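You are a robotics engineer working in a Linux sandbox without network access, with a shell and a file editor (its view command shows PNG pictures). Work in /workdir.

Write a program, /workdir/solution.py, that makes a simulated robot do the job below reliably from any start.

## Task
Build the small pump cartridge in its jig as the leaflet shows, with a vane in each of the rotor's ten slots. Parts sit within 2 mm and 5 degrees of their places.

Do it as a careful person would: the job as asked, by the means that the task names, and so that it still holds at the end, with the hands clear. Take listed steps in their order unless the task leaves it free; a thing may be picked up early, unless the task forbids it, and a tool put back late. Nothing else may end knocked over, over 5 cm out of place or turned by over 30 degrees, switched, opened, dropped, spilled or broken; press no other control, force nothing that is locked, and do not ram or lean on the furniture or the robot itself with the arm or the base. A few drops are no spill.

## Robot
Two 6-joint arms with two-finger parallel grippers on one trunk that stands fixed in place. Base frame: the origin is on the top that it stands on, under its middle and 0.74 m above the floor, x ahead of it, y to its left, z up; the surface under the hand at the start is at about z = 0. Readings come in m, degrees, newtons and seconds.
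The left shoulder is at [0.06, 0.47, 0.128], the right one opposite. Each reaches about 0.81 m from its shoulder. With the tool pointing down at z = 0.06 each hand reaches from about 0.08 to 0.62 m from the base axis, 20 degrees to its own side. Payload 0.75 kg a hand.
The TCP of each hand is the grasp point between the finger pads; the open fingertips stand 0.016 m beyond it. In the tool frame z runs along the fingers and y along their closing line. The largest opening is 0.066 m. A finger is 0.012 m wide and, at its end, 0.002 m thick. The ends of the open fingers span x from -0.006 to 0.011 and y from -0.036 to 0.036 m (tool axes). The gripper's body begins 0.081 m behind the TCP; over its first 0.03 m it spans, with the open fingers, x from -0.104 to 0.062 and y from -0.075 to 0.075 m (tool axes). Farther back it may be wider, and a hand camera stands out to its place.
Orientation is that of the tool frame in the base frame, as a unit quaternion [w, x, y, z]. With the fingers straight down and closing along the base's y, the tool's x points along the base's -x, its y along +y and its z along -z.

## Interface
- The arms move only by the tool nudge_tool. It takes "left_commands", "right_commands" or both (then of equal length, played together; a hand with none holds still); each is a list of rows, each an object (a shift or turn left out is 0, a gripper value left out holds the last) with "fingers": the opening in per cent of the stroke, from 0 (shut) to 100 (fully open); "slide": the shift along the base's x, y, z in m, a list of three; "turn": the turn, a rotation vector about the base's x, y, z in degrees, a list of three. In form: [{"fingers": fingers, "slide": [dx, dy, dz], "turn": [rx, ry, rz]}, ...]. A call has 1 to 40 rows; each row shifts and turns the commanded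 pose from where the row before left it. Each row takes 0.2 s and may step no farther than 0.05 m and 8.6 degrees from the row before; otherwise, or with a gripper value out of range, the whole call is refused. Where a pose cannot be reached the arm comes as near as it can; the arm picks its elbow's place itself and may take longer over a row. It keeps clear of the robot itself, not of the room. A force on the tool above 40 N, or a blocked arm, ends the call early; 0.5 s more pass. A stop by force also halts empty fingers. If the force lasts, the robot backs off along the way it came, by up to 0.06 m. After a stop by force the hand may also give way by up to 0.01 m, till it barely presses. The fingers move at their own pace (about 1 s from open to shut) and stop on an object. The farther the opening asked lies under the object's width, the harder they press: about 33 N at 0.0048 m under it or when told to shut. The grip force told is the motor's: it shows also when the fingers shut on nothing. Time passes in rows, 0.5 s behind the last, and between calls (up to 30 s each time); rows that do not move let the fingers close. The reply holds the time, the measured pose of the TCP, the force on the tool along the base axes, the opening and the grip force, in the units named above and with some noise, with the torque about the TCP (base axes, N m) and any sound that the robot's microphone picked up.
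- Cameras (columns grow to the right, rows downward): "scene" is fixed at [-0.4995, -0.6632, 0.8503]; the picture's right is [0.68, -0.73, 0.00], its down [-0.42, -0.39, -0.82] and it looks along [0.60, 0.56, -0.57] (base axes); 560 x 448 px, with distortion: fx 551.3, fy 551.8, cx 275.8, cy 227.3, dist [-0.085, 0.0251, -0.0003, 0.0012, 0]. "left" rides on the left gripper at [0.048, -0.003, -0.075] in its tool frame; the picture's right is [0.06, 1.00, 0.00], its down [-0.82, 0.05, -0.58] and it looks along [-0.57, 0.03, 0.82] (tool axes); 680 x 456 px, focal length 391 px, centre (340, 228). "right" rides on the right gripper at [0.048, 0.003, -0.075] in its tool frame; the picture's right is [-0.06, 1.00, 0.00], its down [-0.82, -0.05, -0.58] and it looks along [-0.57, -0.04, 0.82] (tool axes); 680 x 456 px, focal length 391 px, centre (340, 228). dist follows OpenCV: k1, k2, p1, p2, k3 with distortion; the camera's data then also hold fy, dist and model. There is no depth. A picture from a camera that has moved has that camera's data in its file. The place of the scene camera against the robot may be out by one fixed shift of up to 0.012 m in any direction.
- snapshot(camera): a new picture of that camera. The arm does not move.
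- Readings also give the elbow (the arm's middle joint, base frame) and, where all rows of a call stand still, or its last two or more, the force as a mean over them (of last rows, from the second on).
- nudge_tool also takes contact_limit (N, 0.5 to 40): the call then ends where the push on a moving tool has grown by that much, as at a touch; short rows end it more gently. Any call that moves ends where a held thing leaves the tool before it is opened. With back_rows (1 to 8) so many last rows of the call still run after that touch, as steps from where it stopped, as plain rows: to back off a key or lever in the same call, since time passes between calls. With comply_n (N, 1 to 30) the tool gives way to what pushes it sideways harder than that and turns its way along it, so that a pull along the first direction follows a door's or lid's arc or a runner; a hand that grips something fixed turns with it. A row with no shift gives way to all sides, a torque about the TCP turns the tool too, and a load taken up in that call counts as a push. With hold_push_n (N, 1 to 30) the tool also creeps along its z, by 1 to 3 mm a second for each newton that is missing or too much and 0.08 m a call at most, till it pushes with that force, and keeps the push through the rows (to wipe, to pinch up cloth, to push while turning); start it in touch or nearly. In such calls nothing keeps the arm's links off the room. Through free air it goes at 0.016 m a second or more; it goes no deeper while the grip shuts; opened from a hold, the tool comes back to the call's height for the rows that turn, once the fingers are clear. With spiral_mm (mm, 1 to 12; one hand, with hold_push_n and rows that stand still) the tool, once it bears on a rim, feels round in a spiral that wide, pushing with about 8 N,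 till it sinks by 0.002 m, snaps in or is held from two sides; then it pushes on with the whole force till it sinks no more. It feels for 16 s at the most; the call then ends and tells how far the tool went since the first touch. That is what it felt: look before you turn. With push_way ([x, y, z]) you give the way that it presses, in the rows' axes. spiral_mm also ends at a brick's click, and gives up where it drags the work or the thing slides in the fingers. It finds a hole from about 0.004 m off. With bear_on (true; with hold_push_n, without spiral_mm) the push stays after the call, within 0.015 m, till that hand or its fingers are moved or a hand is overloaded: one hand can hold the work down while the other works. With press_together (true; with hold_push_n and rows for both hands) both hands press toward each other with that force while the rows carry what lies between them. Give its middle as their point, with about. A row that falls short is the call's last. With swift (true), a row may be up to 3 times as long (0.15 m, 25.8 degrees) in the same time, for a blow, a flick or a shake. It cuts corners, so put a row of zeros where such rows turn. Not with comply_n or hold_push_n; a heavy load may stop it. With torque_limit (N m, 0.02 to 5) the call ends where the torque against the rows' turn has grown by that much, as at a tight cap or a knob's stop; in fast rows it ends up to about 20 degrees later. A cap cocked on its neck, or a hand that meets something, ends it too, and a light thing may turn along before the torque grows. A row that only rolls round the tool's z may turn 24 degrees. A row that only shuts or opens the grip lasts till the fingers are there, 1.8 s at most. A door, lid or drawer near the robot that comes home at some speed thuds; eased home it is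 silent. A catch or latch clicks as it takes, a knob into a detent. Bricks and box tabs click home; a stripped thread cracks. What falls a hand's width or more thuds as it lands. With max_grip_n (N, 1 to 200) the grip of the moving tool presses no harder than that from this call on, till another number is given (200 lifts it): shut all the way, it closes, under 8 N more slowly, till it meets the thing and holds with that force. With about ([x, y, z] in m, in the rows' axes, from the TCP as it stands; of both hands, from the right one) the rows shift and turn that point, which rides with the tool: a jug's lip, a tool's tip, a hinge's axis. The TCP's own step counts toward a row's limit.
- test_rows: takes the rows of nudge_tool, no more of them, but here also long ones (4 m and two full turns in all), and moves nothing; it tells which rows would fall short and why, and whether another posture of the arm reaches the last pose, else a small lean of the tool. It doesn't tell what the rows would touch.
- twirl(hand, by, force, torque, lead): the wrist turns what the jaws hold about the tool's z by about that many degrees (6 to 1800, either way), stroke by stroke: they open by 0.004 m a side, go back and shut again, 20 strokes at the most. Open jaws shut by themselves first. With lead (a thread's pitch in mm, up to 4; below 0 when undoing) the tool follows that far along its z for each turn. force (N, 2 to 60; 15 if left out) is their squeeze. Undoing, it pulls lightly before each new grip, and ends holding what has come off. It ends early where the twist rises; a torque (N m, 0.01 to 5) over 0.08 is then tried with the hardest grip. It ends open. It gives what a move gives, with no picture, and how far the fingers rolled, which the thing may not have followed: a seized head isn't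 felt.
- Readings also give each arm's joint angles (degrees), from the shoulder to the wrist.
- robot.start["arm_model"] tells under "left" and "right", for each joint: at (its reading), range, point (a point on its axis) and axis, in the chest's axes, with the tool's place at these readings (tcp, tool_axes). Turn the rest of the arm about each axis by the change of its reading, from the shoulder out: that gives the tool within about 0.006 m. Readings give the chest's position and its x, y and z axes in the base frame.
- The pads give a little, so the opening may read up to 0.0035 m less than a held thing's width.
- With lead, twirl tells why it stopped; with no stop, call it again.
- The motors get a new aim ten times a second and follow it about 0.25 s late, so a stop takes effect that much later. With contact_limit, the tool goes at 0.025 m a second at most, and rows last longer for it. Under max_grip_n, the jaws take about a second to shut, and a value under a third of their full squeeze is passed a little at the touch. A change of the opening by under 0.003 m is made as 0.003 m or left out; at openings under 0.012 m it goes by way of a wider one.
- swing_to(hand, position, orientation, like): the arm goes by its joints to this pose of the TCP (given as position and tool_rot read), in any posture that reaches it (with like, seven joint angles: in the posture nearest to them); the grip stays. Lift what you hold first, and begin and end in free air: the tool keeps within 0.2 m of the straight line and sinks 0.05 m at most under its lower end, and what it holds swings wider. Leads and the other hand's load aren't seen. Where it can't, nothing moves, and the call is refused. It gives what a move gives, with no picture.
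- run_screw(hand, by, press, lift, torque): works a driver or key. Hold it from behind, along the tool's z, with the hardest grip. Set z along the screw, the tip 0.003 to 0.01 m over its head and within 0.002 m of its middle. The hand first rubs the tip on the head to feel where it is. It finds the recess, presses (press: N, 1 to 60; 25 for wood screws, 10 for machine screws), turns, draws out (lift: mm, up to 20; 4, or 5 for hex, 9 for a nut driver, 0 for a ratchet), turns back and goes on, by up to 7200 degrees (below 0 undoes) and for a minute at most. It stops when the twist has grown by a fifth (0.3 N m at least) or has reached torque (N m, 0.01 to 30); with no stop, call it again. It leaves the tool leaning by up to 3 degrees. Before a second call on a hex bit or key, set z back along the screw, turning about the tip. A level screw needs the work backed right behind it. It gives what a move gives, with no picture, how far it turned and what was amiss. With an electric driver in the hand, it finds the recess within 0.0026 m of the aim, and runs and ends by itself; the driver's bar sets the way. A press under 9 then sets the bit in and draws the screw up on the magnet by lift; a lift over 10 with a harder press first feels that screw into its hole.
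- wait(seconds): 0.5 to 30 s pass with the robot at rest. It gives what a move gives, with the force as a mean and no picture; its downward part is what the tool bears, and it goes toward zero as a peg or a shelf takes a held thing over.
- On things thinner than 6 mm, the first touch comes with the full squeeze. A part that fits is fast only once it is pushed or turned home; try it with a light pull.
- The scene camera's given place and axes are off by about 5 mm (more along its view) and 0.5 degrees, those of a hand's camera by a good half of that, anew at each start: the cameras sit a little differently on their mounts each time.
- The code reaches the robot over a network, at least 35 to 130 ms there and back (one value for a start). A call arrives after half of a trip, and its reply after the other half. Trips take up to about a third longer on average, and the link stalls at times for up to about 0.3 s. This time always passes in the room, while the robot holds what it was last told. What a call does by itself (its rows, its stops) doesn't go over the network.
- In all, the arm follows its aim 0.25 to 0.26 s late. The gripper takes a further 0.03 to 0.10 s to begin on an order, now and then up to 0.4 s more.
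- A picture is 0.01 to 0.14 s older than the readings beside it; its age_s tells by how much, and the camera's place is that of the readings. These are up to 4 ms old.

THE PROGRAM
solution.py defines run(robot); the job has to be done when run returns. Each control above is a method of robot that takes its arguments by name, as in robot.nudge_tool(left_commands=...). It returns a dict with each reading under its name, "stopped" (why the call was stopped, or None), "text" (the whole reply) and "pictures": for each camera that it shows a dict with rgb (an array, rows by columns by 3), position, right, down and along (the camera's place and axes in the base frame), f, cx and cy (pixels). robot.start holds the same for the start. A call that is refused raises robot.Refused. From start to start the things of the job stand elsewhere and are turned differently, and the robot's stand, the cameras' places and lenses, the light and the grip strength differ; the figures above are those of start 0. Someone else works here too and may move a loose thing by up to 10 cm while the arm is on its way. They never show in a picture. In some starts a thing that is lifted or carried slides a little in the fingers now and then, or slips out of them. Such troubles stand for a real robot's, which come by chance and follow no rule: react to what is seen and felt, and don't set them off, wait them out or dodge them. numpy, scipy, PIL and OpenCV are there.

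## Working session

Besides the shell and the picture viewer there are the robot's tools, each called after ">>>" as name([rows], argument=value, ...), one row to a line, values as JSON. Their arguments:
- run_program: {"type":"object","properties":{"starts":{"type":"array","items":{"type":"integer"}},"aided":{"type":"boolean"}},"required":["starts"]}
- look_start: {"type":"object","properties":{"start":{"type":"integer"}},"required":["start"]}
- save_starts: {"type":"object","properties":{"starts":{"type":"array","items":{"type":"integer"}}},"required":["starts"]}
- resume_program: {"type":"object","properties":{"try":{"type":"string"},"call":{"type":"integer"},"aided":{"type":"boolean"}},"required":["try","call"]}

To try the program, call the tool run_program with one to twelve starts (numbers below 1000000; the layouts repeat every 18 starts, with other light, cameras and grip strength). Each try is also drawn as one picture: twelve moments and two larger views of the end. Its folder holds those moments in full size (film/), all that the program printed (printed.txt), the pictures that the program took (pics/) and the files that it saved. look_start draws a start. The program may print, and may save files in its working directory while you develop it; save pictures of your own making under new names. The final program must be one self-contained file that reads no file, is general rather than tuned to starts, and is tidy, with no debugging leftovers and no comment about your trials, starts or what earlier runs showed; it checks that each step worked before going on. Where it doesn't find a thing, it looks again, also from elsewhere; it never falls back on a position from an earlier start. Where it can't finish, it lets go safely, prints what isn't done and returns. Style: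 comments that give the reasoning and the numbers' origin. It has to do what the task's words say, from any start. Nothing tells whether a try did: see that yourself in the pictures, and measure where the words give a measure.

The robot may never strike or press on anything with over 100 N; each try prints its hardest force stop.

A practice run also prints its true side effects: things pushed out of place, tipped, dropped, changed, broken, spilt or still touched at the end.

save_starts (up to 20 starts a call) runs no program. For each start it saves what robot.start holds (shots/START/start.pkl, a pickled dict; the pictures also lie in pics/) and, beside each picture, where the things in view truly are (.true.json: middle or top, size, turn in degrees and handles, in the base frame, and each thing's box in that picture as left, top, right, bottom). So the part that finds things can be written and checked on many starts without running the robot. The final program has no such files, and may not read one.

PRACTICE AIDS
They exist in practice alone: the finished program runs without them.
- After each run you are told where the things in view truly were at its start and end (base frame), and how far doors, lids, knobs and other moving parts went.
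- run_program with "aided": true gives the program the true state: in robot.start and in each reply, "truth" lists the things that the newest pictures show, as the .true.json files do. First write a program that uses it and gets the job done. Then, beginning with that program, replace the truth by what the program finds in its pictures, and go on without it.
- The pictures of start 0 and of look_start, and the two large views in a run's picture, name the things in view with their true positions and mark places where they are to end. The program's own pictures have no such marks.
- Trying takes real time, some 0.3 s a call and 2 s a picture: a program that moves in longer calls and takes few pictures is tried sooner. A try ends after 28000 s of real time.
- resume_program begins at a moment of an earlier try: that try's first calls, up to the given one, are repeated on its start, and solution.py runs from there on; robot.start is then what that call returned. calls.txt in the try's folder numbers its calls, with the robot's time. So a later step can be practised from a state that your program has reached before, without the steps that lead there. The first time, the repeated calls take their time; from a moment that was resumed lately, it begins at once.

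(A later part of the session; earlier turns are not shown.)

```bash
cd /workdir && cat src/b_shapes.py src/c_vision.py
```

```text
# ---------------------------------------------------------------- what the things look like
# All sizes were measured in close pictures from many sides. Each thing has its origin in
# the middle of its underside; x runs through the dowel pins (or their holes, or a slot).

JIG_TOP = 14.0
PLATE_TOP = 32.0
SHAFT_TOP = 73.0
PIN_TOP = 75.0
PIN_X = 38.8
BODY = 34.0                       # height of the rotor, the ring and the vanes
STACK_TOP = PLATE_TOP + BODY
ROTOR_RADIUS = 31.0
SLOT_PITCH = 36.0
SLOT_FOOT = 20.7                  # radius at which a slot begins
RING_RADIUS = 46.0
RING_BORE = (31.7, 34.5)          # half axes of the cam
BOSS_RADIUS, BOSS_TOP = 18.3, 28.0
VANE_WIDTH, VANE_THICKNESS = 9.6, 2.8
BLOCK_TOP = 16.0
POCKETS = [np.array([x, y, 4.0]) for x in (-19.0, 19.0) for y in (-60.0, -30.0, 0.0, 30.0, 60.0)]
BOLT_HOLES = [polar(40.0, angle)[:2] for angle in (48, 132, 228, 312)]
PIN_HOLES = [(-PIN_X, 0.0), (PIN_X, 0.0)]
FINGERTIP = np.array([3.5, 0.0, 15.3])   # middle of the pads' end, in the tool frame

# edges: rows of (point, tangent, dark), where dark is 1 if the left side is the darker one,
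#     -1 if the right side is, and 0 if that depends on the light
# posts: upright cylinders (x, y, radius, from z, to z), whose outline depends on the viewer
# solid: tells which points lie inside, so that hidden edges are left out
# faces: heights of the edges that are seen from anywhere above, used in searching
# period: the turn after which the thing looks the same
Shape = namedtuple("Shape", "name edges posts solid faces period")


def cam_radius(angle):
    return 1 / norm(polar(1, angle)[:2] / RING_BORE)


def arc(radius, z, centre=(0, 0), span=(0, 360), dark=0, spacing=2.0):
    """Edge samples on a level circle or ellipse, anticlockwise."""
    a, b = np.broadcast_to(radius, 2)
    count = max(3, int(np.radians(span[1] - span[0]) * a / spacing))
    t = np.radians(span[0] + (span[1] - span[0]) * (np.arange(count) + 0.5) / count)
    points = np.c_[centre[0] + a * np.cos(t), centre[1] + b * np.sin(t), np.full(count, z)]
    return np.c_[points, unit(np.c_[-a * np.sin(t), b * np.cos(t), 0 * t]), np.full(count, dark)]


def line(start, end, dark=0, spacing=2.0):
    start, way = np.array(start, float), np.subtract(end, start)
    count = max(2, int(norm(way) / spacing))
    points = start + np.outer((np.arange(count) + 0.5) / count, way)
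    return np.c_[points, np.tile(unit(way), (count, 1)), np.full(count, dark)]


def rectangle(half_x, half_y, z, corner, dark=0, spacing=2.0):
    """The four sides of a level rectangle without its corners, anticlockwise."""
    sides = [line([half_x, corner - half_y, z], [half_x, half_y - corner, z], dark, spacing),
             line([half_x - corner, half_y, z], [corner - half_x, half_y, z], dark, spacing)]
    return repeated(sides, (0, 180))


def moved(edges, T):
    return np.c_[apply(T, edges[:, :3]), edges[:, 3:6] @ T[:3, :3].T, edges[:, 6]]


def repeated(pieces, angles):
    return np.vstack([moved(np.vstack(pieces), level((0, 0, 0), angle)) for angle in angles])


def in_post(points, radius, top, centre=(0, 0), bottom=-1.0):
    """Solids are kept 0.3 mm small, so that they do not hide their own edges."""
    x, y, z = np.moveaxis(points, -1, 0)
    return (np.hypot(x - centre[0], y - centre[1]) < radius - 0.3) & (z > bottom) & (z < top - 0.3)


def in_box(points, half_x, half_y, top):
    x, y, z = np.moveaxis(points, -1, 0)
    return (abs(x) < half_x - 0.3) & (abs(y) < half_y - 0.3) & (z > 0.3) & (z < top - 0.3)


def plate_shape():
    port = [arc(34.3, PLATE_TOP, span=(25, 65), dark=1), arc(31.3, PLATE_TOP, span=(25, 65), dark=-1),
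            arc(1.5, PLATE_TOP, polar(32.8, 64.9), (95, 215), dark=1),
            arc(1.5, PLATE_TOP, polar(32.8, 25.1), (235, 355), dark=1)]
    edges = [arc(45.66, PLATE_TOP, spacing=3), arc(6.24, SHAFT_TOP), repeated(port, (0, 90, 180, 270))]
    edges += [arc(2.08, PLATE_TOP, hole, dark=1, spacing=1.3) for hole in BOLT_HOLES]
    edges += [arc(1.6, PIN_TOP, pin, spacing=1.2) for pin in PIN_HOLES]
    posts = [(0, 0, 8.64, PLATE_TOP + 3, SHAFT_TOP - 3)]
    posts += [(x, y, 2.41, PLATE_TOP + 3, PIN_TOP - 2) for x, y in PIN_HOLES]

    def solid(p):
        return (in_post(p, RING_RADIUS - 0.3, PLATE_TOP) | in_post(p, 8.4, SHAFT_TOP - 1)
                | in_post(abs(p), 2.2, PIN_TOP - 1, PIN_HOLES[1]))
    return Shape("plate", np.vstack(edges), posts, solid, (PLATE_TOP,), 180)


def foot_shape():
    return Shape("foot", rectangle(51.7, 64.7, JIG_TOP, corner=12), [], lambda p: in_box(p, 51.7, 64.7, JIG_TOP),
                 (JIG_TOP,), 180)


def jig_shape():
    """The plate with the jig's foot. The plate can turn in it, so this is only for finding it."""
    return PLATE._replace(name="jig", edges=np.vstack([PLATE.edges, FOOT.edges[::2]]), faces=(JIG_TOP, PLATE_TOP))


def rotor_shape():
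    half = 1.9
    sector = [arc(30.65, BODY, span=(5, 31)), arc(ROTOR_RADIUS, 0, span=(5, 31), spacing=4),
              line([SLOT_FOOT, 1.4, BODY], [SLOT_FOOT, -1.4, BODY], spacing=0.9),
              line([SLOT_FOOT + 0.7, -half, BODY], [30, -half, BODY], spacing=1.2),
              line([30, half, BODY], [SLOT_FOOT + 0.7, half, BODY], spacing=1.2)]
    edges = np.vstack([arc(9.5, BODY), repeated(sector, np.arange(10) * SLOT_PITCH)])
    return Shape("rotor", edges, [(0, 0, ROTOR_RADIUS, 2, BODY - 2)],
                 lambda p: in_post(p, ROTOR_RADIUS - 0.3, BODY), (BODY,), SLOT_PITCH)


def ring_shape():
    edges = [arc(45.6, BODY, spacing=3), arc(RING_RADIUS, 0, spacing=5),
             arc((32.4, 35.15), BODY, spacing=3), arc(RING_BORE, 0, spacing=5)]
    edges += [arc(2.8, BODY, hole, dark=1, spacing=1.2) for hole in BOLT_HOLES + PIN_HOLES]

    def solid(p):
        in_bore = np.hypot(p[..., 0] / RING_BORE[0], p[..., 1] / RING_BORE[1]) < 1.02
        return in_post(p, RING_RADIUS - 0.3, BODY) & ~in_bore
    return Shape("ring", np.vstack(edges), [(0, 0, RING_RADIUS, 2, BODY - 2)], solid, (BODY,), 180)


def filled_ring_shape():
    """The ring round the rotor: the gap between them is nearly black, and hides the bore's wall."""
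    edges = [arc(45.6, BODY, spacing=3), arc(RING_RADIUS, 0, spacing=5), arc((31.9, 34.7), BODY - 0.5, dark=1)]
    edges += [arc(2.4, BODY - 0.4, hole, dark=1, spacing=1.2) for hole in BOLT_HOLES]
    edges += [arc(2.8, BODY, hole, spacing=1.2) for hole in PIN_HOLES]
    return RING._replace(edges=np.vstack(edges), solid=lambda p: in_post(p, RING_RADIUS - 0.3, BODY - 0.8))


def cover_shape():
    top, notch_x, notch_y = 12.0, 13.8, 34.7
    half = [arc(45.7, top, span=(-70, 70), spacing=3), arc(RING_RADIUS, 0, span=(-70, 70), spacing=5),
            line([-12, notch_y, top], [12, notch_y, top])]
    half += [line([x, notch_y + 0.5, top], [x, 43, top], spacing=1.4) for x in (-notch_x, notch_x)]
    edges = [repeated(half, (0, 180)), arc(BOSS_RADIUS - 0.3, BOSS_TOP, spacing=3),
             arc(BOSS_RADIUS, top, spacing=4), arc(11.0, BOSS_TOP, spacing=3), arc(9.0, BOSS_TOP, spacing=3)]
    edges += [arc(2.8, top, hole, dark=1, spacing=1.2) for hole in BOLT_HOLES + PIN_HOLES]

    def solid(p):
        in_notch = (abs(p[..., 0]) < notch_x + 0.3) & (abs(p[..., 1]) > notch_y - 0.3)
        return in_post(p, RING_RADIUS - 0.3, top) & ~in_notch | in_post(p, BOSS_RADIUS - 0.3, BOSS_TOP)
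    return Shape("cover", np.vstack(edges), [(0, 0, BOSS_RADIUS, top + 1, BOSS_TOP - 1)], solid,
                 (top, BOSS_TOP), 180)


def block_shape():
    mouth = rectangle(5.75, 2.5, BLOCK_TOP, corner=0.6)
    edges = [rectangle(36, 77, BLOCK_TOP, corner=7, spacing=3), rectangle(36, 77, 0, corner=7, dark=1, spacing=4)]
    edges += [moved(mouth, pose([x, y, 0])) for x, y, _ in POCKETS]
    return Shape("block", np.vstack(edges), [], lambda p: in_box(p, 36, 77, BLOCK_TOP), (BLOCK_TOP,), 180)


def vane_shape(length, width):
    x, y = length / 2, width / 2
    edges = [rectangle(x, y, z, corner=0.4, spacing=0.6) for z in (0, BODY)]
    edges += [line([i, j, 1], [i, j, BODY - 1], spacing=1.5) for i in (-x, x) for j in (-y, y)]
    return Shape("vane", np.vstack(edges), [], lambda p: in_box(p, x, y, BODY), (BODY,), 180)


def lying_shape():
    """A vane on its face. Its ends get as many samples as its sides, or any two long edges would pass for it."""
    x, y, top = BODY / 2, VANE_WIDTH / 2 - 0.2, VANE_THICKNESS
    ends = [line([x, 0.6 - y, z], [x, y - 0.6, z], spacing=0.4) for z in (0, top)]
    sides = [line([x - 0.6, y, z], [0.6 - x, y, z], spacing=1.5) for z in (0, top)]
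    return Shape("vane", repeated(ends + sides, (0, 180)), [], lambda p: in_box(p, x, y, top), (top,), 180)


def combined(bodies):
    """One shape for upright bodies (shape, pose) that sit on each other, the uppermost last."""
    edges = np.vstack([moved(shape.edges, T) for shape, T in bodies])
    posts = [(*apply(T, [x, y, 0])[:2], radius, low + T[2, 3], high + T[2, 3])
             for shape, T in bodies for x, y, radius, low, high in shape.posts]
    top, seat = bodies[-1]
    return Shape("jig", edges, posts, lambda p: np.any([shape.solid(apply(inv(T), p)) for shape, T in bodies], 0),
                 tuple(z + seat[2, 3] for z in top.faces), 180)


def finger_corners(opening, side):
    """Corners of a finger's outline as its own camera sees it, in the tool frame."""
    corners = np.array([[-17.93, 4.56, -30.0], [-1.52, 0, 15.3], [8.48, 0, 15.3], [8.48, 1.55, 15.3],
                        [14.39, 15.33, -15.0]])
    return (corners + [0, opening / 2, 0]) * [1, side, 1]


def finger_shape(opening):
    edges = []
    for side in (-1, 1):
        corners = finger_corners(opening, side)
        for a, b, spacing in zip(corners, corners[1:], (1.6, 0.6, 0.5, 1.2)):
            edges.append(line(a + 0.12 * (b - a), b - 0.12 * (b - a), dark=-side, spacing=spacing))
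    return Shape("fingers", np.vstack(edges), [], lambda p: np.zeros(p.shape[:-1], bool), (), 360)


PLATE, FOOT, ROTOR, RING, COVER = plate_shape(), foot_shape(), rotor_shape(), ring_shape(), cover_shape()
JIG, FILLED_RING, BLOCK = jig_shape(), filled_ring_shape(), block_shape()
# The fingers close along a vane's y: on its faces, or, where it has to be picked up, on its edges.
VANE, EDGEWISE = vane_shape(VANE_WIDTH, VANE_THICKNESS), vane_shape(VANE_THICKNESS, VANE_WIDTH)
LYING = lying_shape()

# ---------------------------------------------------------------- finding things in a picture

Sighting = namedtuple("Sighting", "pose score seen")   # score: how well the edges agree, 0 to 1


def best_of(shape, sightings):
    """One that is mostly hidden counts for less."""
    return max(sightings, key=lambda s: s.score * min(1.0, s.seen / (0.4 * len(shape.edges))),
               default=Sighting(None, 0.0, 0))


def has_room(shape, T, others):
    """Whether a thing could lie so, rather than in the bench or in other bodies."""
    core = apply(T, shape.edges[:, :3] * [0.97, 0.97, 0.6] + UP * 0.2 * shape.faces[-1])
    return core[:, 2].min() > -5 and all(other.solid(apply(inv(place), core)).mean() < 0.2 for other, place in others)


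class View:
    """A picture from a hand's camera, with the pose of that camera."""

    def __init__(self, picture, tool, mount, opening):
        self.rgb = picture["rgb"].astype(np.float32)
        self.smooth = cv2.GaussianBlur(self.rgb, (0, 0), 0.7)
        self.focal = picture["f"]
        self.middle = np.array([picture["cx"], picture["cy"]]) - 0.5
        self.size = np.array(self.rgb.shape[1::-1])
        self.tool, self.mount = tool, mount
        self.free = np.ones(self.rgb.shape[:2], np.uint8)
        if opening is not None:
            self.mask_fingers(opening)

    @property
    def camera(self):
        return self.tool @ self.mount

    def foreseen(self, tool):
        """The same view from another pose of the tool, to tell what would be seen from there."""
        view = copy.copy(self)
        view.tool = tool
        return view

    def mask_fingers(self, opening):
        """Each finger hides a wedge, and its carriage all that lies beside and below that."""
        for side in (-1, 1):
            corners = finger_corners(opening, side)
            outline = self.project(apply(self.tool, corners))
            root = outline[-2] + 1.9 * (outline[-1] - outline[-2])
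            outward = 900 * unit(self.project(apply(self.tool, corners[-1] + [0, side, 0])) - outline[-1])
            polygon = np.vstack([outline[1] + 3 * (outline[0] - outline[1]), outline[1:-1], root,
                                 root + outward, root + outward + [0, 900]])
            cv2.fillPoly(self.free, [np.round(polygon).astype(np.int32)], 0)
        self.free = cv2.erode(self.free, np.ones((5, 5), np.uint8))

    def project(self, points):
        local = apply(inv(self.camera), points)
        return local[..., :2] / np.maximum(local[..., 2:], 1.0) * self.focal + self.middle

    def shows(self, pixels, border=3):
        inside = ((pixels > border) & (pixels < self.size - 1 - border)).all(-1)
        column, row = np.moveaxis(np.clip(pixels, 0, self.size - 1).astype(int), -1, 0)
        return inside & (self.free[row, column] > 0)

    def colours(self, pixels, picture=None):
        pixels = pixels.astype(np.float32)
        return cv2.remap(self.smooth if picture is None else picture, pixels[..., 0], pixels[..., 1],
                         cv2.INTER_CUBIC, borderMode=cv2.BORDER_REPLICATE)

    def unhidden(self, points, bodies):
        """Which points have a clear line to the camera past the bodies (shape, pose)."""
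        ways = unit(self.camera[:3, 3] - points)
        clear = self.shows(self.project(points))
        for shape, T in bodies:
            first = np.maximum(((apply(T, UP * 20) - points) * ways).sum(1) - 55, 0)
            rays = points[:, None] + (first[:, None] + np.r_[1.2, 2, 3, 4.5, 6:110:2])[..., None] * ways[:, None]
            clear[clear] = ~shape.solid(apply(inv(T), rays[clear])).any(1)
        return clear

    def outline(self, shape, T, others=()):
        """The edge samples that should be seen: their points in the thing's frame, their
        pixels, the direction to their left in the picture and their dark side."""
        edges = [shape.edges]
        eye = apply(inv(T), self.camera[:3, 3])
        for x, y, radius, low, high in shape.posts:
            way = eye[:2] - (x, y)
            spread = np.degrees(np.arccos(min(1.0, radius / norm(way))))
            for angle in bearing(way) + np.array([-spread, spread]):
                foot = polar(radius, angle) + (x, y, 0)
                edges.append(line(foot + UP * low, foot + UP * high, spacing=3))
        edges = np.vstack(edges)
        edges = edges[self.unhidden(apply(T, edges[:, :3]), [(shape, T), *others])]
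        pixels = self.project(apply(T, edges[:, :3]))
        along = unit(self.project(apply(T, edges[:, :3] + 0.1 * edges[:, 3:6])) - pixels)
        return edges[:, :3], pixels, along[:, ::-1] * [1, -1], edges[:, 6]

    def nearest_edges(self, pixels, normals, dark, reach):
        """Offset and contrast of the best edge within reach pixels across each sample."""
        across = np.arange(-reach - 1, reach + 1.01, 0.5)
        spots = pixels[:, None] + across[:, None] * normals[:, None]
        colours = self.colours(spots)
        slope = colours[:, 2:] - colours[:, :-2]
        contrast = np.linalg.norm(slope, axis=2) * (slope.sum(2) * dark[:, None] <= 0)
        before, here, after = contrast[:, :-2], contrast[:, 1:-1], contrast[:, 2:]
        across = across[2:-2]
        peaks = (here >= before) & (here >= after) & self.shows(spots[:, 2:-2], 1)
        merit = np.sqrt(here) * peaks * np.exp(-0.5 * (across / (0.8 * reach)) ** 2)
        best = np.arange(len(pixels)), merit.argmax(1)
        bend = np.minimum(before[best] - 2 * here[best] + after[best], -1e-6)
        offset = across[best[1]] + 0.5 * np.clip(0.5 * (before[best] - after[best]) / bend, -0.5, 0.5)
        return offset, here[best] * (merit[best] > 0)

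    def agreement(self, pixels, normals, dark):
        """The share of samples that lie on an edge of their own direction, less those across one."""
        offset, contrast = self.nearest_edges(pixels, normals, dark, 2.5)
        spots = pixels + offset[:, None] * normals
        along = normals[:, ::-1] * [1, -1]
        sides = self.colours(spots[:, None] + 0.5 * np.stack([along, -along], 1))
        lengthwise = ((sides[:, 0] - sides[:, 1]) ** 2).sum(1)
        straight = (contrast ** 2 - lengthwise) / (contrast ** 2 + lengthwise + 25)
        return float(np.mean(straight * np.exp(-0.5 * offset ** 2)))

    def fit(self, shape, guess, slack, others=(), reaches=(6, 4, 3, 2, 2), start=None):
        """Pulls a thing's outline onto the picture's edges. slack holds how far the pose may
        lie from the guess: along and about the guess's own x, y and z."""
        T = guess if start is None else start
        stiffness = 1.0 / np.square(slack)
        for reach in reaches:
            points, pixels, normals, dark = self.outline(shape, T, others)
            if len(points) < 12:
                return Sighting(T, 0.0, 0)
            offset, contrast = self.nearest_edges(pixels, normals, dark, reach)
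            found = pixels + offset[:, None] * normals
            trust = np.clip((contrast - 4) / 20, 0, 1)

            def misses(twist):
                return ((self.project(apply(guess @ nudged(np.eye(4), twist), points)) - found) * normals).sum(1)
            twist = twist_to(np.eye(4), inv(guess) @ T)
            miss = misses(twist)
            slopes = np.column_stack([(misses(twist + step) - miss) / 0.01 for step in 0.01 * np.eye(6)])
            change = np.zeros(6)
            for scale in (reach / 2, reach / 4, reach / 5):
                weighted = slopes.T * (trust / (1 + ((miss + slopes @ change) / scale) ** 2))
                change = -np.linalg.solve(weighted @ slopes + np.diag(stiffness), weighted @ miss + stiffness * twist)
            T = guess @ nudged(np.eye(4), twist + change)
        points, pixels, normals, dark = self.outline(shape, T, others)
        if len(points) < 12:
            return Sighting(T, 0.0, 0)
        return Sighting(T, self.agreement(pixels, normals, dark), len(points))

    def edge_directions(self, frame, z, grid):
        """The picture as seen from straight above on one plane, reduced to the direction of
        its edges: a complex number of twice that angle, so that either polarity counts."""
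        x, y = np.meshgrid(grid, grid)
        pixels = self.project(apply(frame, np.dstack([x, y, np.full(x.shape, z)])))
        distance = norm(apply(frame, UP * z) - self.camera[:3, 3])
        blurred = cv2.GaussianBlur(self.rgb, (0, 0), max(0.6, 0.45 * (grid[1] - grid[0]) * self.focal / distance))
        plan = self.colours(pixels, blurred)
        slope = (cv2.Sobel(plan, -1, 1, 0) + 1j * cv2.Sobel(plan, -1, 0, 1)) / 8
        shown = cv2.erode(self.shows(pixels).astype(np.uint8), np.ones((3, 3), np.uint8))
        return (slope ** 2).sum(2) / ((abs(slope) ** 2).sum(2) + 40) * shown

    def search(self, shape, frame, radius, yaws, count=1, cell=1.2):
        """The likeliest poses, each with its merit, of a thing that stands on the frame's plane
        within radius of its origin, by correlating edge directions."""
        half = int((radius + np.hypot(*shape.edges[:, :2].T).max()) / cell) + 2
        size = cv2.getOptimalDFTSize(2 * half)
        grid = (np.arange(size) - half) * cell
        spectra = [np.fft.fft2(self.edge_directions(frame, z, grid)) for z in shape.faces]
        scores = []
        for yaw in yaws:
            total = 0
            for z, spectrum in zip(shape.faces, spectra):
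                edges = moved(shape.edges[shape.edges[:, 2] == z], level((0, 0, 0), yaw))
                kernel = np.zeros((size, size), np.complex64)
                column, row = np.round(edges[:, :2].T / cell).astype(int)
                np.add.at(kernel, (row, column), -(edges[:, 3] + 1j * edges[:, 4]) ** 2)
                total = total + spectrum * np.fft.fft2(kernel).conj()
            scores.append(np.fft.ifft2(total).real)
        best, best_yaw = np.max(scores, 0), np.argmax(scores, 0)
        best[np.hypot(*np.meshgrid(grid, grid)) > radius] = 0
        poses = []
        for _ in range(count):
            row, column = np.unravel_index(best.argmax(), best.shape)
            poses.append((best[row, column], frame @ level((grid[column], grid[row], 0), yaws[best_yaw[row, column]])))
            best[np.hypot(*np.meshgrid(grid - grid[column], grid - grid[row])) < 12] = 0
        return poses

    def find(self, shape, frame, radius, slack, yaw_range=180, others=(), count=1, cell=1.2):
        """Search, then fit; the best sighting."""
        reach = min(yaw_range, shape.period / 2)
        yaws = np.linspace(-reach, reach, 2 * int(reach / 3.5) + 1)
        return best_of(shape, [self.fit(shape, guess, slack, others)
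                               for _, guess in self.search(shape, frame, radius, yaws, count, cell)])

    def find_askew(self, shape, centre, radius, heights, others):
        """Finds a round part that may lie on something or lean on it. Its circles alone
        pick the likely heights and tilts; only for those is its turn searched."""
        circles = shape._replace(edges=repeated([shape.edges], np.arange(12) * shape.period / 12))
        tilts = [polar(tilt, 360 * i / count) for tilt, count in ((0, 1), (9, 6), (18, 10), (28, 14), (40, 16))
                 for i in range(count)]
        guesses = [guess for height in heights for tilt in tilts
                   for guess in self.search(circles, pose((*centre[:2], height), rot(tilt)), radius, [0], 2, 2.0)]
        picked = []
        for _, guess in sorted(guesses, key=lambda pair: -pair[0]):
            # Seen edge-on, the top would pass for any straight line.
            facing = unit(self.camera[:3, 3] - apply(guess, UP * shape.faces[-1])) @ guess[:3, 2]
            if len(picked) < 20 and facing > 0.35 and has_room(shape, guess, others):
                picked += [guess] * (sum(norm((guess - T)[:3, 3]) < 20 for T in picked) < 5)
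        sightings = [self.find(shape, T, 4, [10, 10, 15, 10, 10, 10], others=others) for T in picked]
        return best_of(shape, [s for s in sightings if has_room(shape, s.pose, others)])
```

```bash
cd /workdir && cat dev/x7.py dev/build.sh dev/sum.sh; grep -n "" runs/032_start110/log.txt | cut -c1-220 | sed -n 1,60p
```

```text
_bi,_fv,_sv=Assembler.build_in,Assembler.fit_vanes,Assembler.survey
def _build_in(self,name):
    DEV['b']=self;_bi(self,name)
    if name=='ring': self.active.play([]);save_state(self,'ringed')
    if name=='cover': self.active.play([]);save_state(self,'covered')
def _fit_vanes(self): _fv(self);self.active.play([]);save_state(self,'vaned')
def _survey(self,shapes):
    DEV['b']=self;DEV['verbose']=0;_sv(self,shapes);DEV['verbose']=1;print({k:P(v) for k,v in self.places.items() if 'base' not in k})
Assembler.build_in,Assembler.fit_vanes,Assembler.survey=_build_in,_fit_vanes,_survey
_run=run
def run(robot):
    try: _run(robot);print('DONE time',DEV['b'].active.reply['time_s'],time.process_time())
    except Exception: print(traceback.format_exc())
#!/bin/sh
# build.sh            -> final program;  build.sh dev [extra.py] -> with the harness
cd /workdir
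if [ "$1" = dev ]; then shift; cat src/*.py dev/harness.py "$@" > solution.py; else cat src/*.py | grep -v '#D$' > solution.py; fi
python3 -c "compile(open('solution.py').read(),'s','exec')"
#!/bin/sh
for d in /workdir/runs/$1_start*; do echo "== $(basename $d) $(grep -c '!!' $d/log.txt) stops, $(grep -c '^VANE' $d/log.txt) picks, $(grep -c '  entry' $d/log.txt) entries"; grep -h 'left the tool\|^DROP\|^TRUTH\|EMPTY\|^Not done\|^SQUARE\|^RESCUE\|^CLEAR\|^The \|^A vane\|DONE\|Trouble\|Slip\|Error\|Stopped\|STATION' $d/log.txt | grep -v 'raise ' | cut -c1-150 | uniq -c | cut -c6-; done
1: v0 fit fingers (-0.3 1.5 2.5 y-0.1 t0.2) sc 0.95 n114
2: v0 fit fingers (3.0 1.7 -2.1 y-0.2 t0.3) sc 0.95 n114
3:{'mast': '(0.0 0.0 0.0 y0.0 t0.0)', 'jig': '(268.4 161.0 4.7 y-1.5 t0.0)', 'block': '(302.9 -5.1 -3.8 y-2.8 t0.0)', 'cover': '(275.3 348.1 0.8 y-0.2 t0.0)', 'rotor': '(59.0 190.8 1.3 y-17.1 t0.0)', 'ring': '(428.6 475.
4: v9 find jig (269.3 160.6 3.3 y-0.9 t1.9) sc 0.85 n432
5: v10 find jig (277.7 149.4 1.2 y-1.1 t0.3) sc 0.85 n385
6: v11 find jig (275.1 153.7 0.9 y-0.2 t0.3) sc 0.82 n424
7: v12 find jig (276.5 151.2 1.0 y-0.5 t0.4) sc 0.84 n384
8: v13 find jig (276.5 151.8 3.2 y-0.6 t0.2) sc 0.87 n388
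9: v14 find rotor (68.4 179.0 -1.5 y-15.8 t0.9) sc 0.70 n294
10:PLAN rotor 26.12967630572814 left 342.0 lean 32.0
11: v15 find rotor (71.6 172.2 -4.0 y-20.8 t1.6) sc 0.10 n285
12:The rotor: it is no longer where it was.
13: v16 find rotor (105.1 134.3 0.1 y19.0 t0.5) sc 0.69 n270
14:PLAN rotor 20.318877421583775 left 378.0 lean 25.00000000000003
15: v17 find rotor (104.4 133.5 -0.6 y19.7 t1.1) sc 0.66 n285
16:at grasp [-0.21  0.34 -0.65 -0.05  0.28 -0.  ]
17: v19 fit rotor (277.0 244.3 115.6 y17.7 t1.4) sc 0.64 n250
18:held [0.17 0.52 1.76 0.44 0.23 0.46]
19: v19 fit jig (275.1 153.8 2.2 y-0.4 t0.0) sc 0.76 n175
20: v20 fit rotor (273.9 154.0 82.2 y17.1 t0.3) sc 0.66 n250
21:held [ 0.   -0.02 -0.01 -0.04 -0.02 -0.03]
22:  entry [-0.34 -0.63  2.05 -0.09  0.06 -0.07]
23:  feel [0. 0.] [-0.78 -2.01 -5.54 -0.57  0.19 -0.31] [ 1.1 -1.2 -2.6]
24:  feel [0. 0.] [ -0.73  -2.14 -12.75  -1.59  -0.41  -0.7 ] [ 2.8 -6.1 -2.6]
25:  sink 29.2 29.2 (274.1 152.2 89.6) [ 2.8 -6.1 -2.6]
26:  sink 18.3 15.2 (274.2 152.1 78.7) [ 1.1 -1.9 -1.5]
27:  sink 9.1 4.3 (274.3 151.9 69.5) [ 0.2 -3.5  0.5]
28:  sink 1.5 -4.8 (274.4 151.5 61.9) [ 1.8 -1.8  6.4]
29:  sink 1.4 -6.3 (274.4 151.5 61.8) [ 1.8 -0.7  9.4]
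30:  sink 1.0 -7.6 (274.6 151.5 61.4) [ 2.6 -2.1 10.2]
31: v21 find rotor (277.1 152.4 33.7 y-19.2 t0.5) sc 0.76 n279
32: v21 find rotor (278.5 150.9 34.9 y17.3 t3.5) sc 0.71 n280
33: v21 find rotor (280.9 152.8 43.7 y16.6 t2.1) sc 0.50 n288
34: v21 find rotor (279.0 154.5 58.4 y4.4 t1.6) sc 0.17 n288
35: v21 find rotor (280.4 152.9 61.6 y-10.4 t1.0) sc 0.16 n288
36: v21 find rotor (280.2 149.8 70.0 y-7.2 t1.8) sc 0.14 n287
37:SEATED rotor (0.8 0.4 31.3 y-18.6 t0.5) 0.7626901086583664
38: v21 fit jig (276.5 152.5 1.9 y-0.5 t0.5) sc 0.75 n537
39: v22 find ring (441.1 478.5 -1.8 y16.2 t0.3) sc 0.69 n311
40: v22 find jig (441.1 478.2 -0.2 y16.1 t0.3) sc 0.27 n416
41: v22 find cover (450.3 472.1 -5.8 y106.9 t0.7) sc 0.19 n323
42:PLAN ring 44.42973875449169 left 0 lean 0.0
43: v23 find ring (441.0 478.1 -0.9 y15.5 t0.5) sc 0.68 n197
44:at grasp [ 0.24 -0.28  1.41 -0.02 -0.24 -0.  ]
45: v25 fit ring (283.4 199.9 105.2 y-2.5 t4.7) sc 0.58 n146
46:held [-3.43  0.14 -3.49  3.26  2.22 -1.86]
47: v25 fit jig (275.3 152.6 1.8 y-0.4 t0.1) sc 0.78 n219
48: v26 fit ring (274.4 154.3 86.2 y-0.5 t0.7) sc 0.60 n148
49:held [-0.11  0.06 -0.14  0.15  0.16 -0.07]
50: v26 fit jig (275.9 152.6 1.9 y0.7 t0.0) sc 0.68 n145
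51:  entry [ 0.42  0.21  1.61  0.01 -0.08  0.38]
52:  feel [0. 0.] [-0.31 -1.2  -5.49 -0.23 -0.05 -0.21] [ 1.3 -0.3 -3.5]
53:  feel [0. 0.] [ -0.29  -1.26 -12.62  -0.96  -0.38  -0.48] [ 0.4 -2.7 -4.5]
54:  sink 14.7 14.7 (252.9 185.8 100.9) [ 0.4 -2.7 -4.5]
55:  sink 4.0 0.7 (252.8 185.6 90.2) [-0.3 -1.6 -0.1]
56:  sink 3.5 -3.3 (252.7 185.6 89.7) [-2.5  0.6 12.8]
57:  sink 2.9 -6.8 (252.6 185.6 89.1) [-5.6  4.9 16.5]
58:  sink 2.0 -9.7 (252.6 185.6 88.3) [-5.4  7.1 18.2]
59:  sink -0.1 -11.7 (252.5 185.3 86.2) [-6.3  6.2 16.9]
60: v27 find ring (277.1 153.0 33.4 y-0.8 t0.8) sc 0.56 n291
```

```bash
cd /workdir && grep -n "" runs/032_start110/log.txt | grep -v "fit \|find \|sink\|slot \|held\|feel" | cut -c1-240 | sed -n 12,140p
```

```text
69:STATE ringed time 221.5
96:EMPTY 10
136:STOCK [0, 1, 2, 3, 4, 5, 6, 7, 8, 9] unknown set()
137:STATION left (90, -1, array([   inf,  41.16,  29.45,  24.76,  20.28, 104.19,  36.62,  28.31,  27.43,  24.57]))
138:VANE Move(cost=np.float64(20.33342466287178), number=4, side=180, lean=-22, slot=np.float64(108.0), facing=180, turn=np.float64(-35.95214568250958)) 90
143:at grasp [ 0.3   0.09  0.49 -0.04  0.01 -0.07]
149:  entry [ 0.39 -0.31  4.09  0.16  0.5   0.31]
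153:turned [-0.28 -1.77 -1.16 -0.45  0.88  0.16] [-6.4  6.7  0.1]
155:turned [-0.57 -0.26 -1.57 -0.83  0.92  0.24] [-5.6  9.1  0.4]
160:VANE Move(cost=np.float64(25.425441717673515), number=9, side=180, lean=-8, slot=np.float64(144.0), facing=180, turn=np.float64(-37.11444551867834)) 91
165:at grasp [-0.46 -0.3   0.87 -0.05 -0.01 -0.11]
171:  entry [ 0.12  0.32  0.58  0.06 -0.07 -0.12]
175:turned [-0.08 -0.85  0.65 -0.66  0.72  0.77] [-5.   6.6 -1.6]
177:turned [-0.1  -0.4   0.76 -0.43  0.7  -0.75] [-2.7  5.5 -0.3]
182:VANE Move(cost=np.float64(24.382770344549144), number=3, side=180, lean=-8, slot=np.float64(180.0), facing=180, turn=np.float64(-38.06418555483356)) 92
187:at grasp [-0.76  0.21 -2.01  0.33  0.2   0.  ]
193:  entry [-0.52 -0.27  2.88 -0.15  0.28 -0.05]
197:turned [-0.67 -1.15 -1.26 -0.35  0.79  0.62] [-5.2  5.8 -0.8]
199:turned [-0.5  -0.43 -1.27 -0.35  0.7   0.01] [-5.7  7.3 -0.6]
204:VANE Move(cost=np.float64(26.62216970086369), number=8, side=180, lean=0, slot=np.float64(216.0), facing=180, turn=np.float64(-37.07661773631642)) 91
209:at grasp [-0.33 -0.56 -1.36 -0.01  0.1   0.32]
215:  entry [-0.06 -0.29  2.48 -0.12 -0.06 -0.21]
219:turned [-1.21 -1.33 -1.41 -0.34  1.    0.04] [-5.9  6.1  0. ]
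221:turned [-0.12 -0.24 -1.89 -0.35  0.99  0.4 ] [-4.2  7.8 -0.9]
226:VANE Move(cost=np.float64(26.960706382158463), number=7, side=0, lean=-22, slot=np.float64(252.0), facing=180, turn=np.float64(-36.30274922938338)) 90
231:at grasp [-0.6   0.33 -2.74  0.34 -0.17  0.01]
237:  entry [ 0.75  0.49  1.45  0.25 -0.22 -0.18]
242:turned [-0.63 -1.54 -1.22 -0.96  0.68 -0.09] [-6.2  5.3 -1.8]
244:turned [ 0.88  0.27 -1.26 -0.7   0.76  0.22] [-4.9  7.2  2. ]
249:VANE Move(cost=np.float64(32.066491213003786), number=2, side=0, lean=-15, slot=np.float64(288.0), facing=180, turn=np.float64(-37.33987934467473)) 451
254:at grasp [ 0.18 -0.36 -2.77 -0.08  0.02 -0.08]
260:  entry [-0.14 -0.07  2.77 -0.01  0.33  0.1 ]
264:turned [ 1.09 -0.31 -1.88 -0.53  0.69  0.29] [-6.   6.3 -1.1]
266:turned [ 1.14 -0.02 -1.79 -0.41  0.55 -0.21] [-3.9  6.1  0.8]
271:VANE Move(cost=np.float64(39.82524204436636), number=6, side=0, lean=-22, slot=np.float64(324.0), facing=180, turn=np.float64(-36.63597419101313)) 451
276:at grasp [-0.09 -0.36 -6.42 -0.19  0.02 -0.  ]
282:  entry [-0.54  0.44  2.95  0.21  0.29 -0.17]
286:turned [-0.41 -0.67 -2.6  -0.48  0.54  0.31] [-6.5  5.9 -1.4]
288:turned [-0.43 -0.18 -2.39 -0.6   0.74  0.13] [-5.9  7.7 -1.1]
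293:VANE Move(cost=np.float64(46.20066064450647), number=1, side=0, lean=-15, slot=np.float64(0.0), facing=180, turn=np.float64(-36.23303785899145)) 90
298:at grasp [-0.24 -0.42 -4.08 -0.16 -0.13 -0.12]
304:  entry [-0.28  0.2   0.88  0.2   0.21 -0.12]
308:turned [-0.04 -0.38 -1.12 -0.77  0.44  0.04] [-7.4  5.3 -1.4]
310:turned [ 0.29  0.71 -0.88 -0.74  0.63  0.56] [-3.8  7.   2.2]
321:RELAY right 0 31.156718737061915 0 180 3 180
326:at grasp [-0.13 -0.33 -0.46 -0.07  0.04 -0.06]
330:  entry [ 1.42  0.5   3.29  0.12 -0.33 -0.16]
335:  entry [-0.36  0.06  3.59 -0.23 -0.24  0.21]
342:  entry [-0.29  0.24  1.53  0.02 -0.14 -0.03]
347:  entry [-0.09 -0.1  -1.29  0.02 -0.14 -0.43]
353:  entry [ 0.51  0.28  0.09  0.51 -0.1   0.07]
358:  entry [0.19 0.02 3.8  0.13 0.1  0.51]
363:  entry [ 0.13 -0.45  2.7  -0.24 -0.09 -0.32]
370:  entry [-0.09  0.44  4.15 -0.12 -0.19  0.46]
378:  entry [ 0.71  0.54  6.52  0.03 -0.24 -0.34]
382:RELAY right 5 32.40767868402945 0 180 7 180
387:at grasp [ 0.64  0.82 -0.45  0.21 -0.11 -0.26]
391:  entry [ 0.79 -0.75 -0.16 -0.22 -0.43  0.05]
397:  entry [ 0.35 -0.17 -1.2   0.03 -0.05  0.22]
427:EMPTY 2
464:STOCK [7] unknown set()
465:STATION left (90, -1, array([   inf,  44.01,  28.38,  22.94,  20.07, 105.05,  37.25,  29.43,  27.7 ,  22.73]))
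466:VANE Move(cost=np.float64(30.53851021424867), number=7, side=0, lean=-22, slot=np.float64(36.0), facing=180, turn=np.float64(-35.03353650903131)) 89
471:at grasp [-0.86 -0.16 -1.42  0.16  0.15 -0.26]
477:  entry [-0.05 -0.53  2.48  0.05  0.27  0.02]
481:turned [ 0.5  -1.12 -1.25 -0.84  0.47  0.13] [-5.8  4.8 -0.4]
483:turned [ 0.6  -0.83 -1.35 -0.9   0.48  0.48] [-5.3  6.8  0.5]
514:EMPTY 1
557:STOCK [] unknown set()
568:STRAY? (275.4 24.2 15.2 y-0.3 t0.0) 0.7542336945922112
570:RESCUE right (274.8 22.4 15.2 y0.3 t0.0) inf 9 -90 6.624811956520538
571:CLEAR right (240.0 -150.0 0.0 y-90.0 t0.0) 8.730037012472534 1.4596767438175042
573:  entry [-0.13 -0.14  3.1  -0.12 -0.07 -0.09]
575:touched [ 0.19 -1.32  0.05  0.45 -0.19 -0.21] [ 1.5  3.6 15.4]
586:STRAY? (243.3 -142.4 0.6 y90.5 t0.0) 0.796727682386722
588:RESCUE right (242.7 -142.2 0.6 y90.4 t0.0) 6.471819890947393 9 -90 10.474889158951546
590:  entry [-0.38 -0.16  1.86 -0.14  0.08 -0.05]
592:touched [ 0.33  4.29  0.02  1.47 -0.02  1.29] [ -6.9 -14.9  25.3]
593:  entry [ 0.35  0.19  2.94  0.04 -0.02 -0.2 ]
595:touched [ 1.3   1.24  0.03  1.19  0.01 -1.93] [ -8.2 -16.   26.5]
596: !! t1177.1 right stopped in row 1 (right hand): the force on the tool passed its limit at 40 N (the readings are from after the stop); the commanded pose is now the measured one {} (245.7 -156.1 19.0)
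597:The vanes: stopped in row 1 (right hand): the force on the tool passed its limit at 40 N (the readings are from after the stop); the commanded pose is now the measured one.
634:STOCK [] unknown set()
640:STRAY? (244.3 -141.5 0.6 y90.8 t0.0) 0.8070191365627406
642:RESCUE right (244.2 -141.7 0.6 y89.5 t0.0) 3.715779896644223 5 -90 13.901840727902542
644:  entry [-0.56 -0.11  3.34 -0.3   0.03  0.2 ]
646:touched [ 1.61  3.54 -0.1   1.55 -0.06 -0.79] [ -7.1 -15.1  27.4]
647:  entry [-0.03  0.62  1.91 -0.04 -0.28  0.27]
649:touched [ 2.25  1.1   0.03  1.44 -0.08 -0.7 ] [ -6.7 -15.4  24.8]
650: !! t1256.6 right stopped in row 1 (right hand): the force on the tool passed its limit at 40 N (the readings are from after the stop); the commanded pose is now the measured one {} (244.6 -155.2 18.8)
651:The vanes: stopped in row 1 (right hand): the force on the tool passed its limit at 40 N (the readings are from after the stop); the commanded pose is now the measured one.
691:STOCK [] unknown set()
698:STRAY? (244.7 -140.9 0.6 y92.5 t0.0) 0.7952536095372722
700:RESCUE right (245.1 -141.1 0.6 y92.0 t0.0) 3.639881381139112 5 -90 13.927961114184443
702:  entry [ 1.47 -0.06  3.47  0.04 -0.04 -0.22]
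704:touched [ 2.99  3.32  0.03  1.   -0.2   0.89] [ -6.  -14.   27.2]
705:  entry [ 0.2   0.03  0.87  0.04 -0.1   0.06]
707:touched [-0.19 -0.2  -0.01  1.36  0.12 -0.8 ] [ -6.1 -15.2  25.3]
711:  entry [ 1.41  1.14  3.44  0.14 -0.41  0.09]
716:  entry [-0.8  -1.1   1.83 -0.04  0.08  0.35]
745:EMPTY 1
785:STOCK [5] unknown set()
786:STATION right (-110, 1, array([ 39.98,  54.72, 124.65,    inf,    inf,  36.36,  42.47,  59.37,  65.56, 100.96]))
787:The vanes: one of them is out of reach.
824:STOCK [5] unknown set()
851:EMPTY 1
888:STOCK [5] unknown set()
889:STATION right (-110, 1, array([ 39.79,  55.71, 127.71,    inf,    inf,  35.97,  42.04,  58.09,  64.26, 103.39]))
890:The vanes: one of them is out of reach.
927:STOCK [5] unknown set()
954:EMPTY 1
991:STOCK [5] unknown set()
992:STATION right (-110, 1, array([ 39.66,  54.7 , 125.18,    inf,    inf,  36.25,  42.26,  58.49,  64.62, 100.54]))
993:The vanes: one of them is out of reach.
1030:STOCK [5] unknown set()
1057:EMPTY 1
1094:STOCK [5] unknown set()
1095:STATION right (-110, 1, array([ 39.79,  55.57, 127.79,    inf,    inf,  36.3 ,  42.35,  58.99,  65.16, 102.78]))
1096:The vanes: one of them is out of reach.
1133:STOCK [5] unknown set()
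1160:EMPTY 1
1197:STOCK [5] unknown set()
1198:STATION right (-110, 1, array([ 40.03,  55.39, 127.17,    inf,    inf,  36.1 ,  42.2 ,  59.56,  65.75, 102.29]))
1199:The vanes: one of them is out of reach.
1236:STOCK [5] unknown set()
1263:EMPTY 1
1300:STOCK [5] unknown set()
1301:STATION right (-110, 1, array([ 39.71,  55.21, 126.35,    inf,    inf,  36.11,  42.2 ,  58.51,  64.71, 101.63]))
1302:The vanes: one of them is out of reach.
```

```bash
cd /workdir && sed -n 315,430p runs/032_start110/log.txt | cut -c1-200; sed -n 568,600p runs/032_start110/log.txt | cut -c1-200
```

```text
 v57 find jig (272.1 148.5 -0.7 y-1.0 t0.6) sc 0.60 n651
 v58 find jig (269.7 150.8 -0.5 y-1.1 t0.2) sc 0.60 n648
 v59 find jig (267.7 149.5 0.2 y-0.4 t0.1) sc 0.60 n648
 v60 find jig (266.8 149.8 0.4 y-0.4 t0.1) sc 0.59 n648
 v61 find jig (266.8 149.9 -0.0 y-0.1 t0.2) sc 0.56 n598
 v62 find block (303.3 -14.5 0.4 y-0.6 t0.1) sc 0.77 n281
RELAY right 0 31.156718737061915 0 180 3 180
 v63 find block (304.6 -15.0 1.5 y-0.5 t0.7) sc 0.68 n179
 v63 fit vane (285.1 -75.1 6.2 y178.4 t0.4) sc 0.75 n86
 v63 fit vane (285.1 -74.6 6.2 y-179.4 t3.0) sc 0.43 n85
 v63 fit vane (285.3 -74.9 6.2 y178.9 t4.7) sc 0.33 n80
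at grasp [-0.13 -0.33 -0.46 -0.07  0.04 -0.06]
 v64 fit vane (287.4 17.9 29.7 y179.7 t0.8) sc 0.70 n54
held 0 [-0.    0.15 -0.    0.22 -0.   -0.02]
 v64 find block (304.6 -14.9 1.5 y-0.8 t0.4) sc 0.67 n113
  entry [ 1.42  0.5   3.29  0.12 -0.33 -0.16]
  sink 10.5 3.0 (284.3 17.1 58.4) [ 1.6  3.7 13.4]
 v65 fit vane (285.7 16.5 24.7 y179.2 t0.6) sc 0.59 n54
held 0 [ 0.    0.23  0.    0.2  -0.   -0.03]
 v65 find block (303.9 -14.5 -0.0 y-0.4 t0.5) sc 0.69 n111
  entry [-0.36  0.06  3.59 -0.23 -0.24  0.21]
  sink 8.2 3.0 (288.7 15.3 54.2) [ 5.6  6.4 12. ]
  sink 4.6 1.2 (288.9 13.8 50.6) [2.2 2.7 6. ]
  sink 4.1 -2.4 (288.8 13.8 50.1) [ 1.7  0.2 10.2]
 v66 fit vane (285.1 15.7 23.4 y179.6 t0.8) sc 0.34 n96
held -2.5 [-0.    0.92 -0.   -1.07  0.    0.02]
 v66 find block (299.9 -13.8 -0.0 y0.7 t0.4) sc 0.65 n114
  entry [-0.29  0.24  1.53  0.02 -0.14 -0.03]
  sink 10.2 3.0 (274.8 16.1 56.3) [-0.8  0.   8.9]
 v67 fit vane (281.6 15.1 20.5 y-179.4 t0.3) sc 0.67 n55
held 2.5 [-0.   -0.65 -0.   -0.22 -0.    0.08]
 v67 find block (300.1 -14.5 0.7 y0.4 t1.0) sc 0.66 n111
  entry [-0.09 -0.1  -1.29  0.02 -0.14 -0.43]
  sink 7.4 3.0 (281.3 14.6 54.8) [ 0.4 -1.2  6.1]
  sink 7.3 0.4 (282.2 14.9 54.7) [2.1 4.4 9.2]
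 v68 fit vane (281.1 14.9 25.5 y-179.7 t1.5) sc 0.43 n72
held 0 [-0.    0.78  0.   -0.43 -0.   -0.09]
 v68 find block (299.6 -14.1 -0.1 y1.0 t0.4) sc 0.68 n114
  entry [ 0.51  0.28  0.09  0.51 -0.1   0.07]
  sink 9.8 3.0 (277.9 17.3 55.8) [ 1.6  1.7 12.5]
 v69 fit vane (279.0 15.2 22.0 y-178.7 t1.3) sc 0.48 n54
held -5.5 [-0.    0.05  0.    0.16 -0.    0.04]
 v69 find block (299.4 -14.0 0.1 y1.2 t0.6) sc 0.68 n111
  entry [0.19 0.02 3.8  0.13 0.1  0.51]
  sink 9.6 3.0 (272.9 16.8 55.6) [ 1.5  3.7 11.9]
 v70 fit vane (279.1 15.8 27.3 y-179.0 t0.6) sc 0.28 n56
held 5.5 [-0.    0.11  0.   -0.   -0.    0.  ]
 v70 find block (300.6 -14.0 1.3 y0.6 t0.5) sc 0.68 n115
  entry [ 0.13 -0.45  2.7  -0.24 -0.09 -0.32]
  sink 5.9 3.0 (284.4 16.0 53.6) [1.9 4.4 9. ]
  sink 4.7 -1.1 (286.5 16.3 52.4) [1.  1.7 9.7]
  sink 4.5 -2.3 (286.9 16.3 52.2) [ 0.4 -0.5 10.5]
 v71 fit vane (281.4 15.7 20.0 y-179.5 t0.6) sc 0.40 n90
held -2.5 [-0.   -1.27  0.   -0.5  -0.    0.06]
 v71 find block (299.8 -13.3 -0.1 y0.7 t0.4) sc 0.65 n108
  entry [-0.09  0.44  4.15 -0.12 -0.19  0.46]
  sink 7.1 3.0 (278.6 16.8 53.3) [ 2.9  4.1 10.6]
  sink 5.2 0.1 (281.3 16.5 51.4) [ 5.3  7.4 11.1]
  sink 4.0 -1.8 (282.7 16.6 50.1) [ 4.6  3.6 10.8]
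  sink 3.2 -3.0 (282.9 16.4 49.3) [ 3.8  3.8 10.6]
 v72 fit vane (279.7 15.6 19.8 y-179.5 t0.6) sc 0.58 n54
held 2.5 [-0.   -0.08 -0.   -0.02 -0.    0.06]
 v72 find block (299.8 -14.2 0.6 y0.3 t1.3) sc 0.66 n110
  entry [ 0.71  0.54  6.52  0.03 -0.24 -0.34]
  sink 4.4 3.0 (279.4 14.1 51.8) [1.5 2.1 2.9]
  sink 2.1 -1.4 (279.8 14.7 49.4) [1.5 3.8 8. ]
  sink -0.2 -3.5 (281.9 14.3 47.1) [3.9 4.5 8.1]
RELAY right 5 32.40767868402945 0 180 7 180
 v73 find block (299.1 -13.2 0.5 y0.9 t0.5) sc 0.71 n216
 v73 fit vane (319.1 -73.1 4.1 y-179.1 t0.5) sc 0.73 n85
 v73 fit vane (318.8 -73.0 4.1 y-178.3 t4.6) sc 0.23 n82
 v73 fit vane (319.2 -72.7 4.1 y-178.4 t4.0) sc 0.33 n80
at grasp [ 0.64  0.82 -0.45  0.21 -0.11 -0.26]
 v74 fit vane (318.5 -14.0 24.8 y-179.1 t0.7) sc 0.70 n54
held 0 [-0.   -0.19 -0.   -0.11 -0.    0.04]
 v74 find block (299.0 -12.9 0.8 y0.7 t0.4) sc 0.67 n191
  entry [ 0.79 -0.75 -0.16 -0.22 -0.43  0.05]
  sink 8.9 3.0 (317.2 -12.3 57.1) [ 3.   4.9 12.5]
  sink 8.8 1.9 (317.3 -12.1 57.1) [ 1.2  3.8 14.2]
 v75 fit vane (319.3 -12.0 23.3 y-179.0 t0.6) sc 0.69 n56
held 0 [-0.    0.16 -0.   -0.04 -0.    0.02]
 v75 find block (299.1 -12.4 0.6 y0.8 t0.6) sc 0.63 n188
  entry [ 0.35 -0.17 -1.2   0.03 -0.05  0.22]
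  sink 8.3 3.0 (315.6 -10.9 56.5) [-0.2 -0.5 10.4]
  sink 2.5 1.3 (315.4 -11.0 50.7) [0.6 0.9 1.9]
  sink 0.4 -1.2 (315.5 -10.9 48.6) [ 2.1 -0.7  2.5]
 v76 fit jig (267.2 149.7 0.2 y-0.1 t0.9) sc 0.64 n356
 v76 fit rotor (267.4 149.4 32.4 y52.7 t0.2) sc 0.63 n249
 v76 find rotor (267.5 149.0 32.7 y53.2 t0.3) sc 0.63 n249
   slot 0.0 154 109
   slot 36.0 23 128
   slot 72.0 47 114
   slot 108.0 138 107
   slot 144.0 140 94
   slot 180.0 129 95
   slot 216.0 139 109
   slot 252.0 171 147
   slot 288.0 206 156
   slot 324.0 170 123
 v77 fit jig (267.8 149.1 0.6 y-0.4 t1.0) sc 0.65 n386
 v77 fit rotor (267.9 149.4 32.5 y52.6 t0.5) sc 0.65 n249
 v77 find rotor (267.9 149.4 32.6 y52.6 t0.5) sc 0.65 n249
   slot 0.0 143 103
   slot 36.0 23 143
   slot 72.0 46 141
   slot 108.0 149 113
   slot 144.0 139 115
   slot 180.0 152 127
   slot 216.0 161 115
   slot 252.0 177 149
   slot 288.0 167 151
   slot 324.0 171 130
EMPTY 2
 v78 find block (308.9 -10.4 0.7 y0.5 t0.4) sc 0.74 n312
 v79 find block (309.0 -10.4 0.8 y0.4 t0.5) sc 0.71 n294
 v79 fit vane (290.0 -70.6 4.6 y0.6 t0.5) sc -0.02 n79
STRAY? (275.4 24.2 15.2 y-0.3 t0.0) 0.7542336945922112
 v90 find vane (274.8 22.4 15.2 y0.3 t0.0) sc 0.65 n120
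RESCUE right (274.8 22.4 15.2 y0.3 t0.0) inf 9 -90 6.624811956520538
CLEAR right (240.0 -150.0 0.0 y-90.0 t0.0) 8.730037012472534 1.4596767438175042
 v91 find vane (275.4 22.6 15.2 y-0.1 t0.0) sc 0.80 n141
  entry [-0.13 -0.14  3.1  -0.12 -0.07 -0.09]
 v92 find vane (275.0 24.0 17.1 y-0.1 t0.0) sc 0.68 n141
touched [ 0.19 -1.32  0.05  0.45 -0.19 -0.21] [ 1.5  3.6 15.4]
  sink 14.8 14.8 (240.1 -162.4 28.7) [0.2 0.6 3.2]
  sink 3.2 0.8 (241.0 -161.3 17.1) [ 0.2 -0.4  5.1]
  sink 2.6 -2.4 (241.7 -160.5 16.5) [-0.6 -0.8 18.8]
  sink 2.7 -5.0 (241.9 -160.2 16.6) [-1.3 -2.4 22. ]
  sink 2.8 -7.7 (242.7 -158.7 16.7) [-2.2 -3.  30.4]
  sink 2.8 -10.5 (243.3 -157.4 16.7) [-3.5 -5.3 36.3]
 v93 fit vane (282.0 -77.0 15.2 y0.0 t0.0) sc 0.71 n74
 v93 fit vane (302.6 -76.7 15.2 y1.9 t0.0) sc 0.52 n64
 v93 fit vane (314.6 -76.4 15.2 y1.0 t0.0) sc 0.58 n56
 v93 fit vane (243.3 -142.4 0.6 y90.5 t0.0) sc 0.80 n141
STRAY? (243.3 -142.4 0.6 y90.5 t0.0) 0.796727682386722
 v94 find vane (242.7 -142.2 0.6 y90.4 t0.0) sc 0.67 n141
RESCUE right (242.7 -142.2 0.6 y90.4 t0.0) 6.471819890947393 9 -90 10.474889158951546
 v95 find vane (244.1 -140.3 0.6 y90.3 t0.0) sc 0.78 n141
  entry [-0.38 -0.16  1.86 -0.14  0.08 -0.05]
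 v96 find vane (245.0 -143.9 1.9 y88.6 t0.0) sc 0.59 n131
touched [ 0.33  4.29  0.02  1.47 -0.02  1.29] [ -6.9 -14.9  25.3]
  entry [ 0.35  0.19  2.94  0.04 -0.02 -0.2 ]
 v97 find vane (245.2 -143.8 2.0 y89.8 t0.0) sc 0.56 n122
touched [ 1.3   1.24  0.03  1.19  0.01 -1.93] [ -8.2 -16.   26.5]
 !! t1177.1 right stopped in row 1 (right hand): the force on the tool passed its limit at 40 N (the readings are from after the stop); the commanded pose is now the measured one {} (245.7 -156.1 19.0
The vanes: stopped in row 1 (right hand): the force on the tool passed its limit at 40 N (the readings are from after the stop); the commanded pose is now the measured one.
 v98 find block (300.3 -4.3 0.2 y1.0 t0.1) sc 0.78 n292
 v99 find block (300.8 -4.1 1.0 y1.0 t0.5) sc 0.73 n280
 v99 fit vane (282.8 -64.5 4.4 y1.1 t0.5) sc 0.13 n76
```

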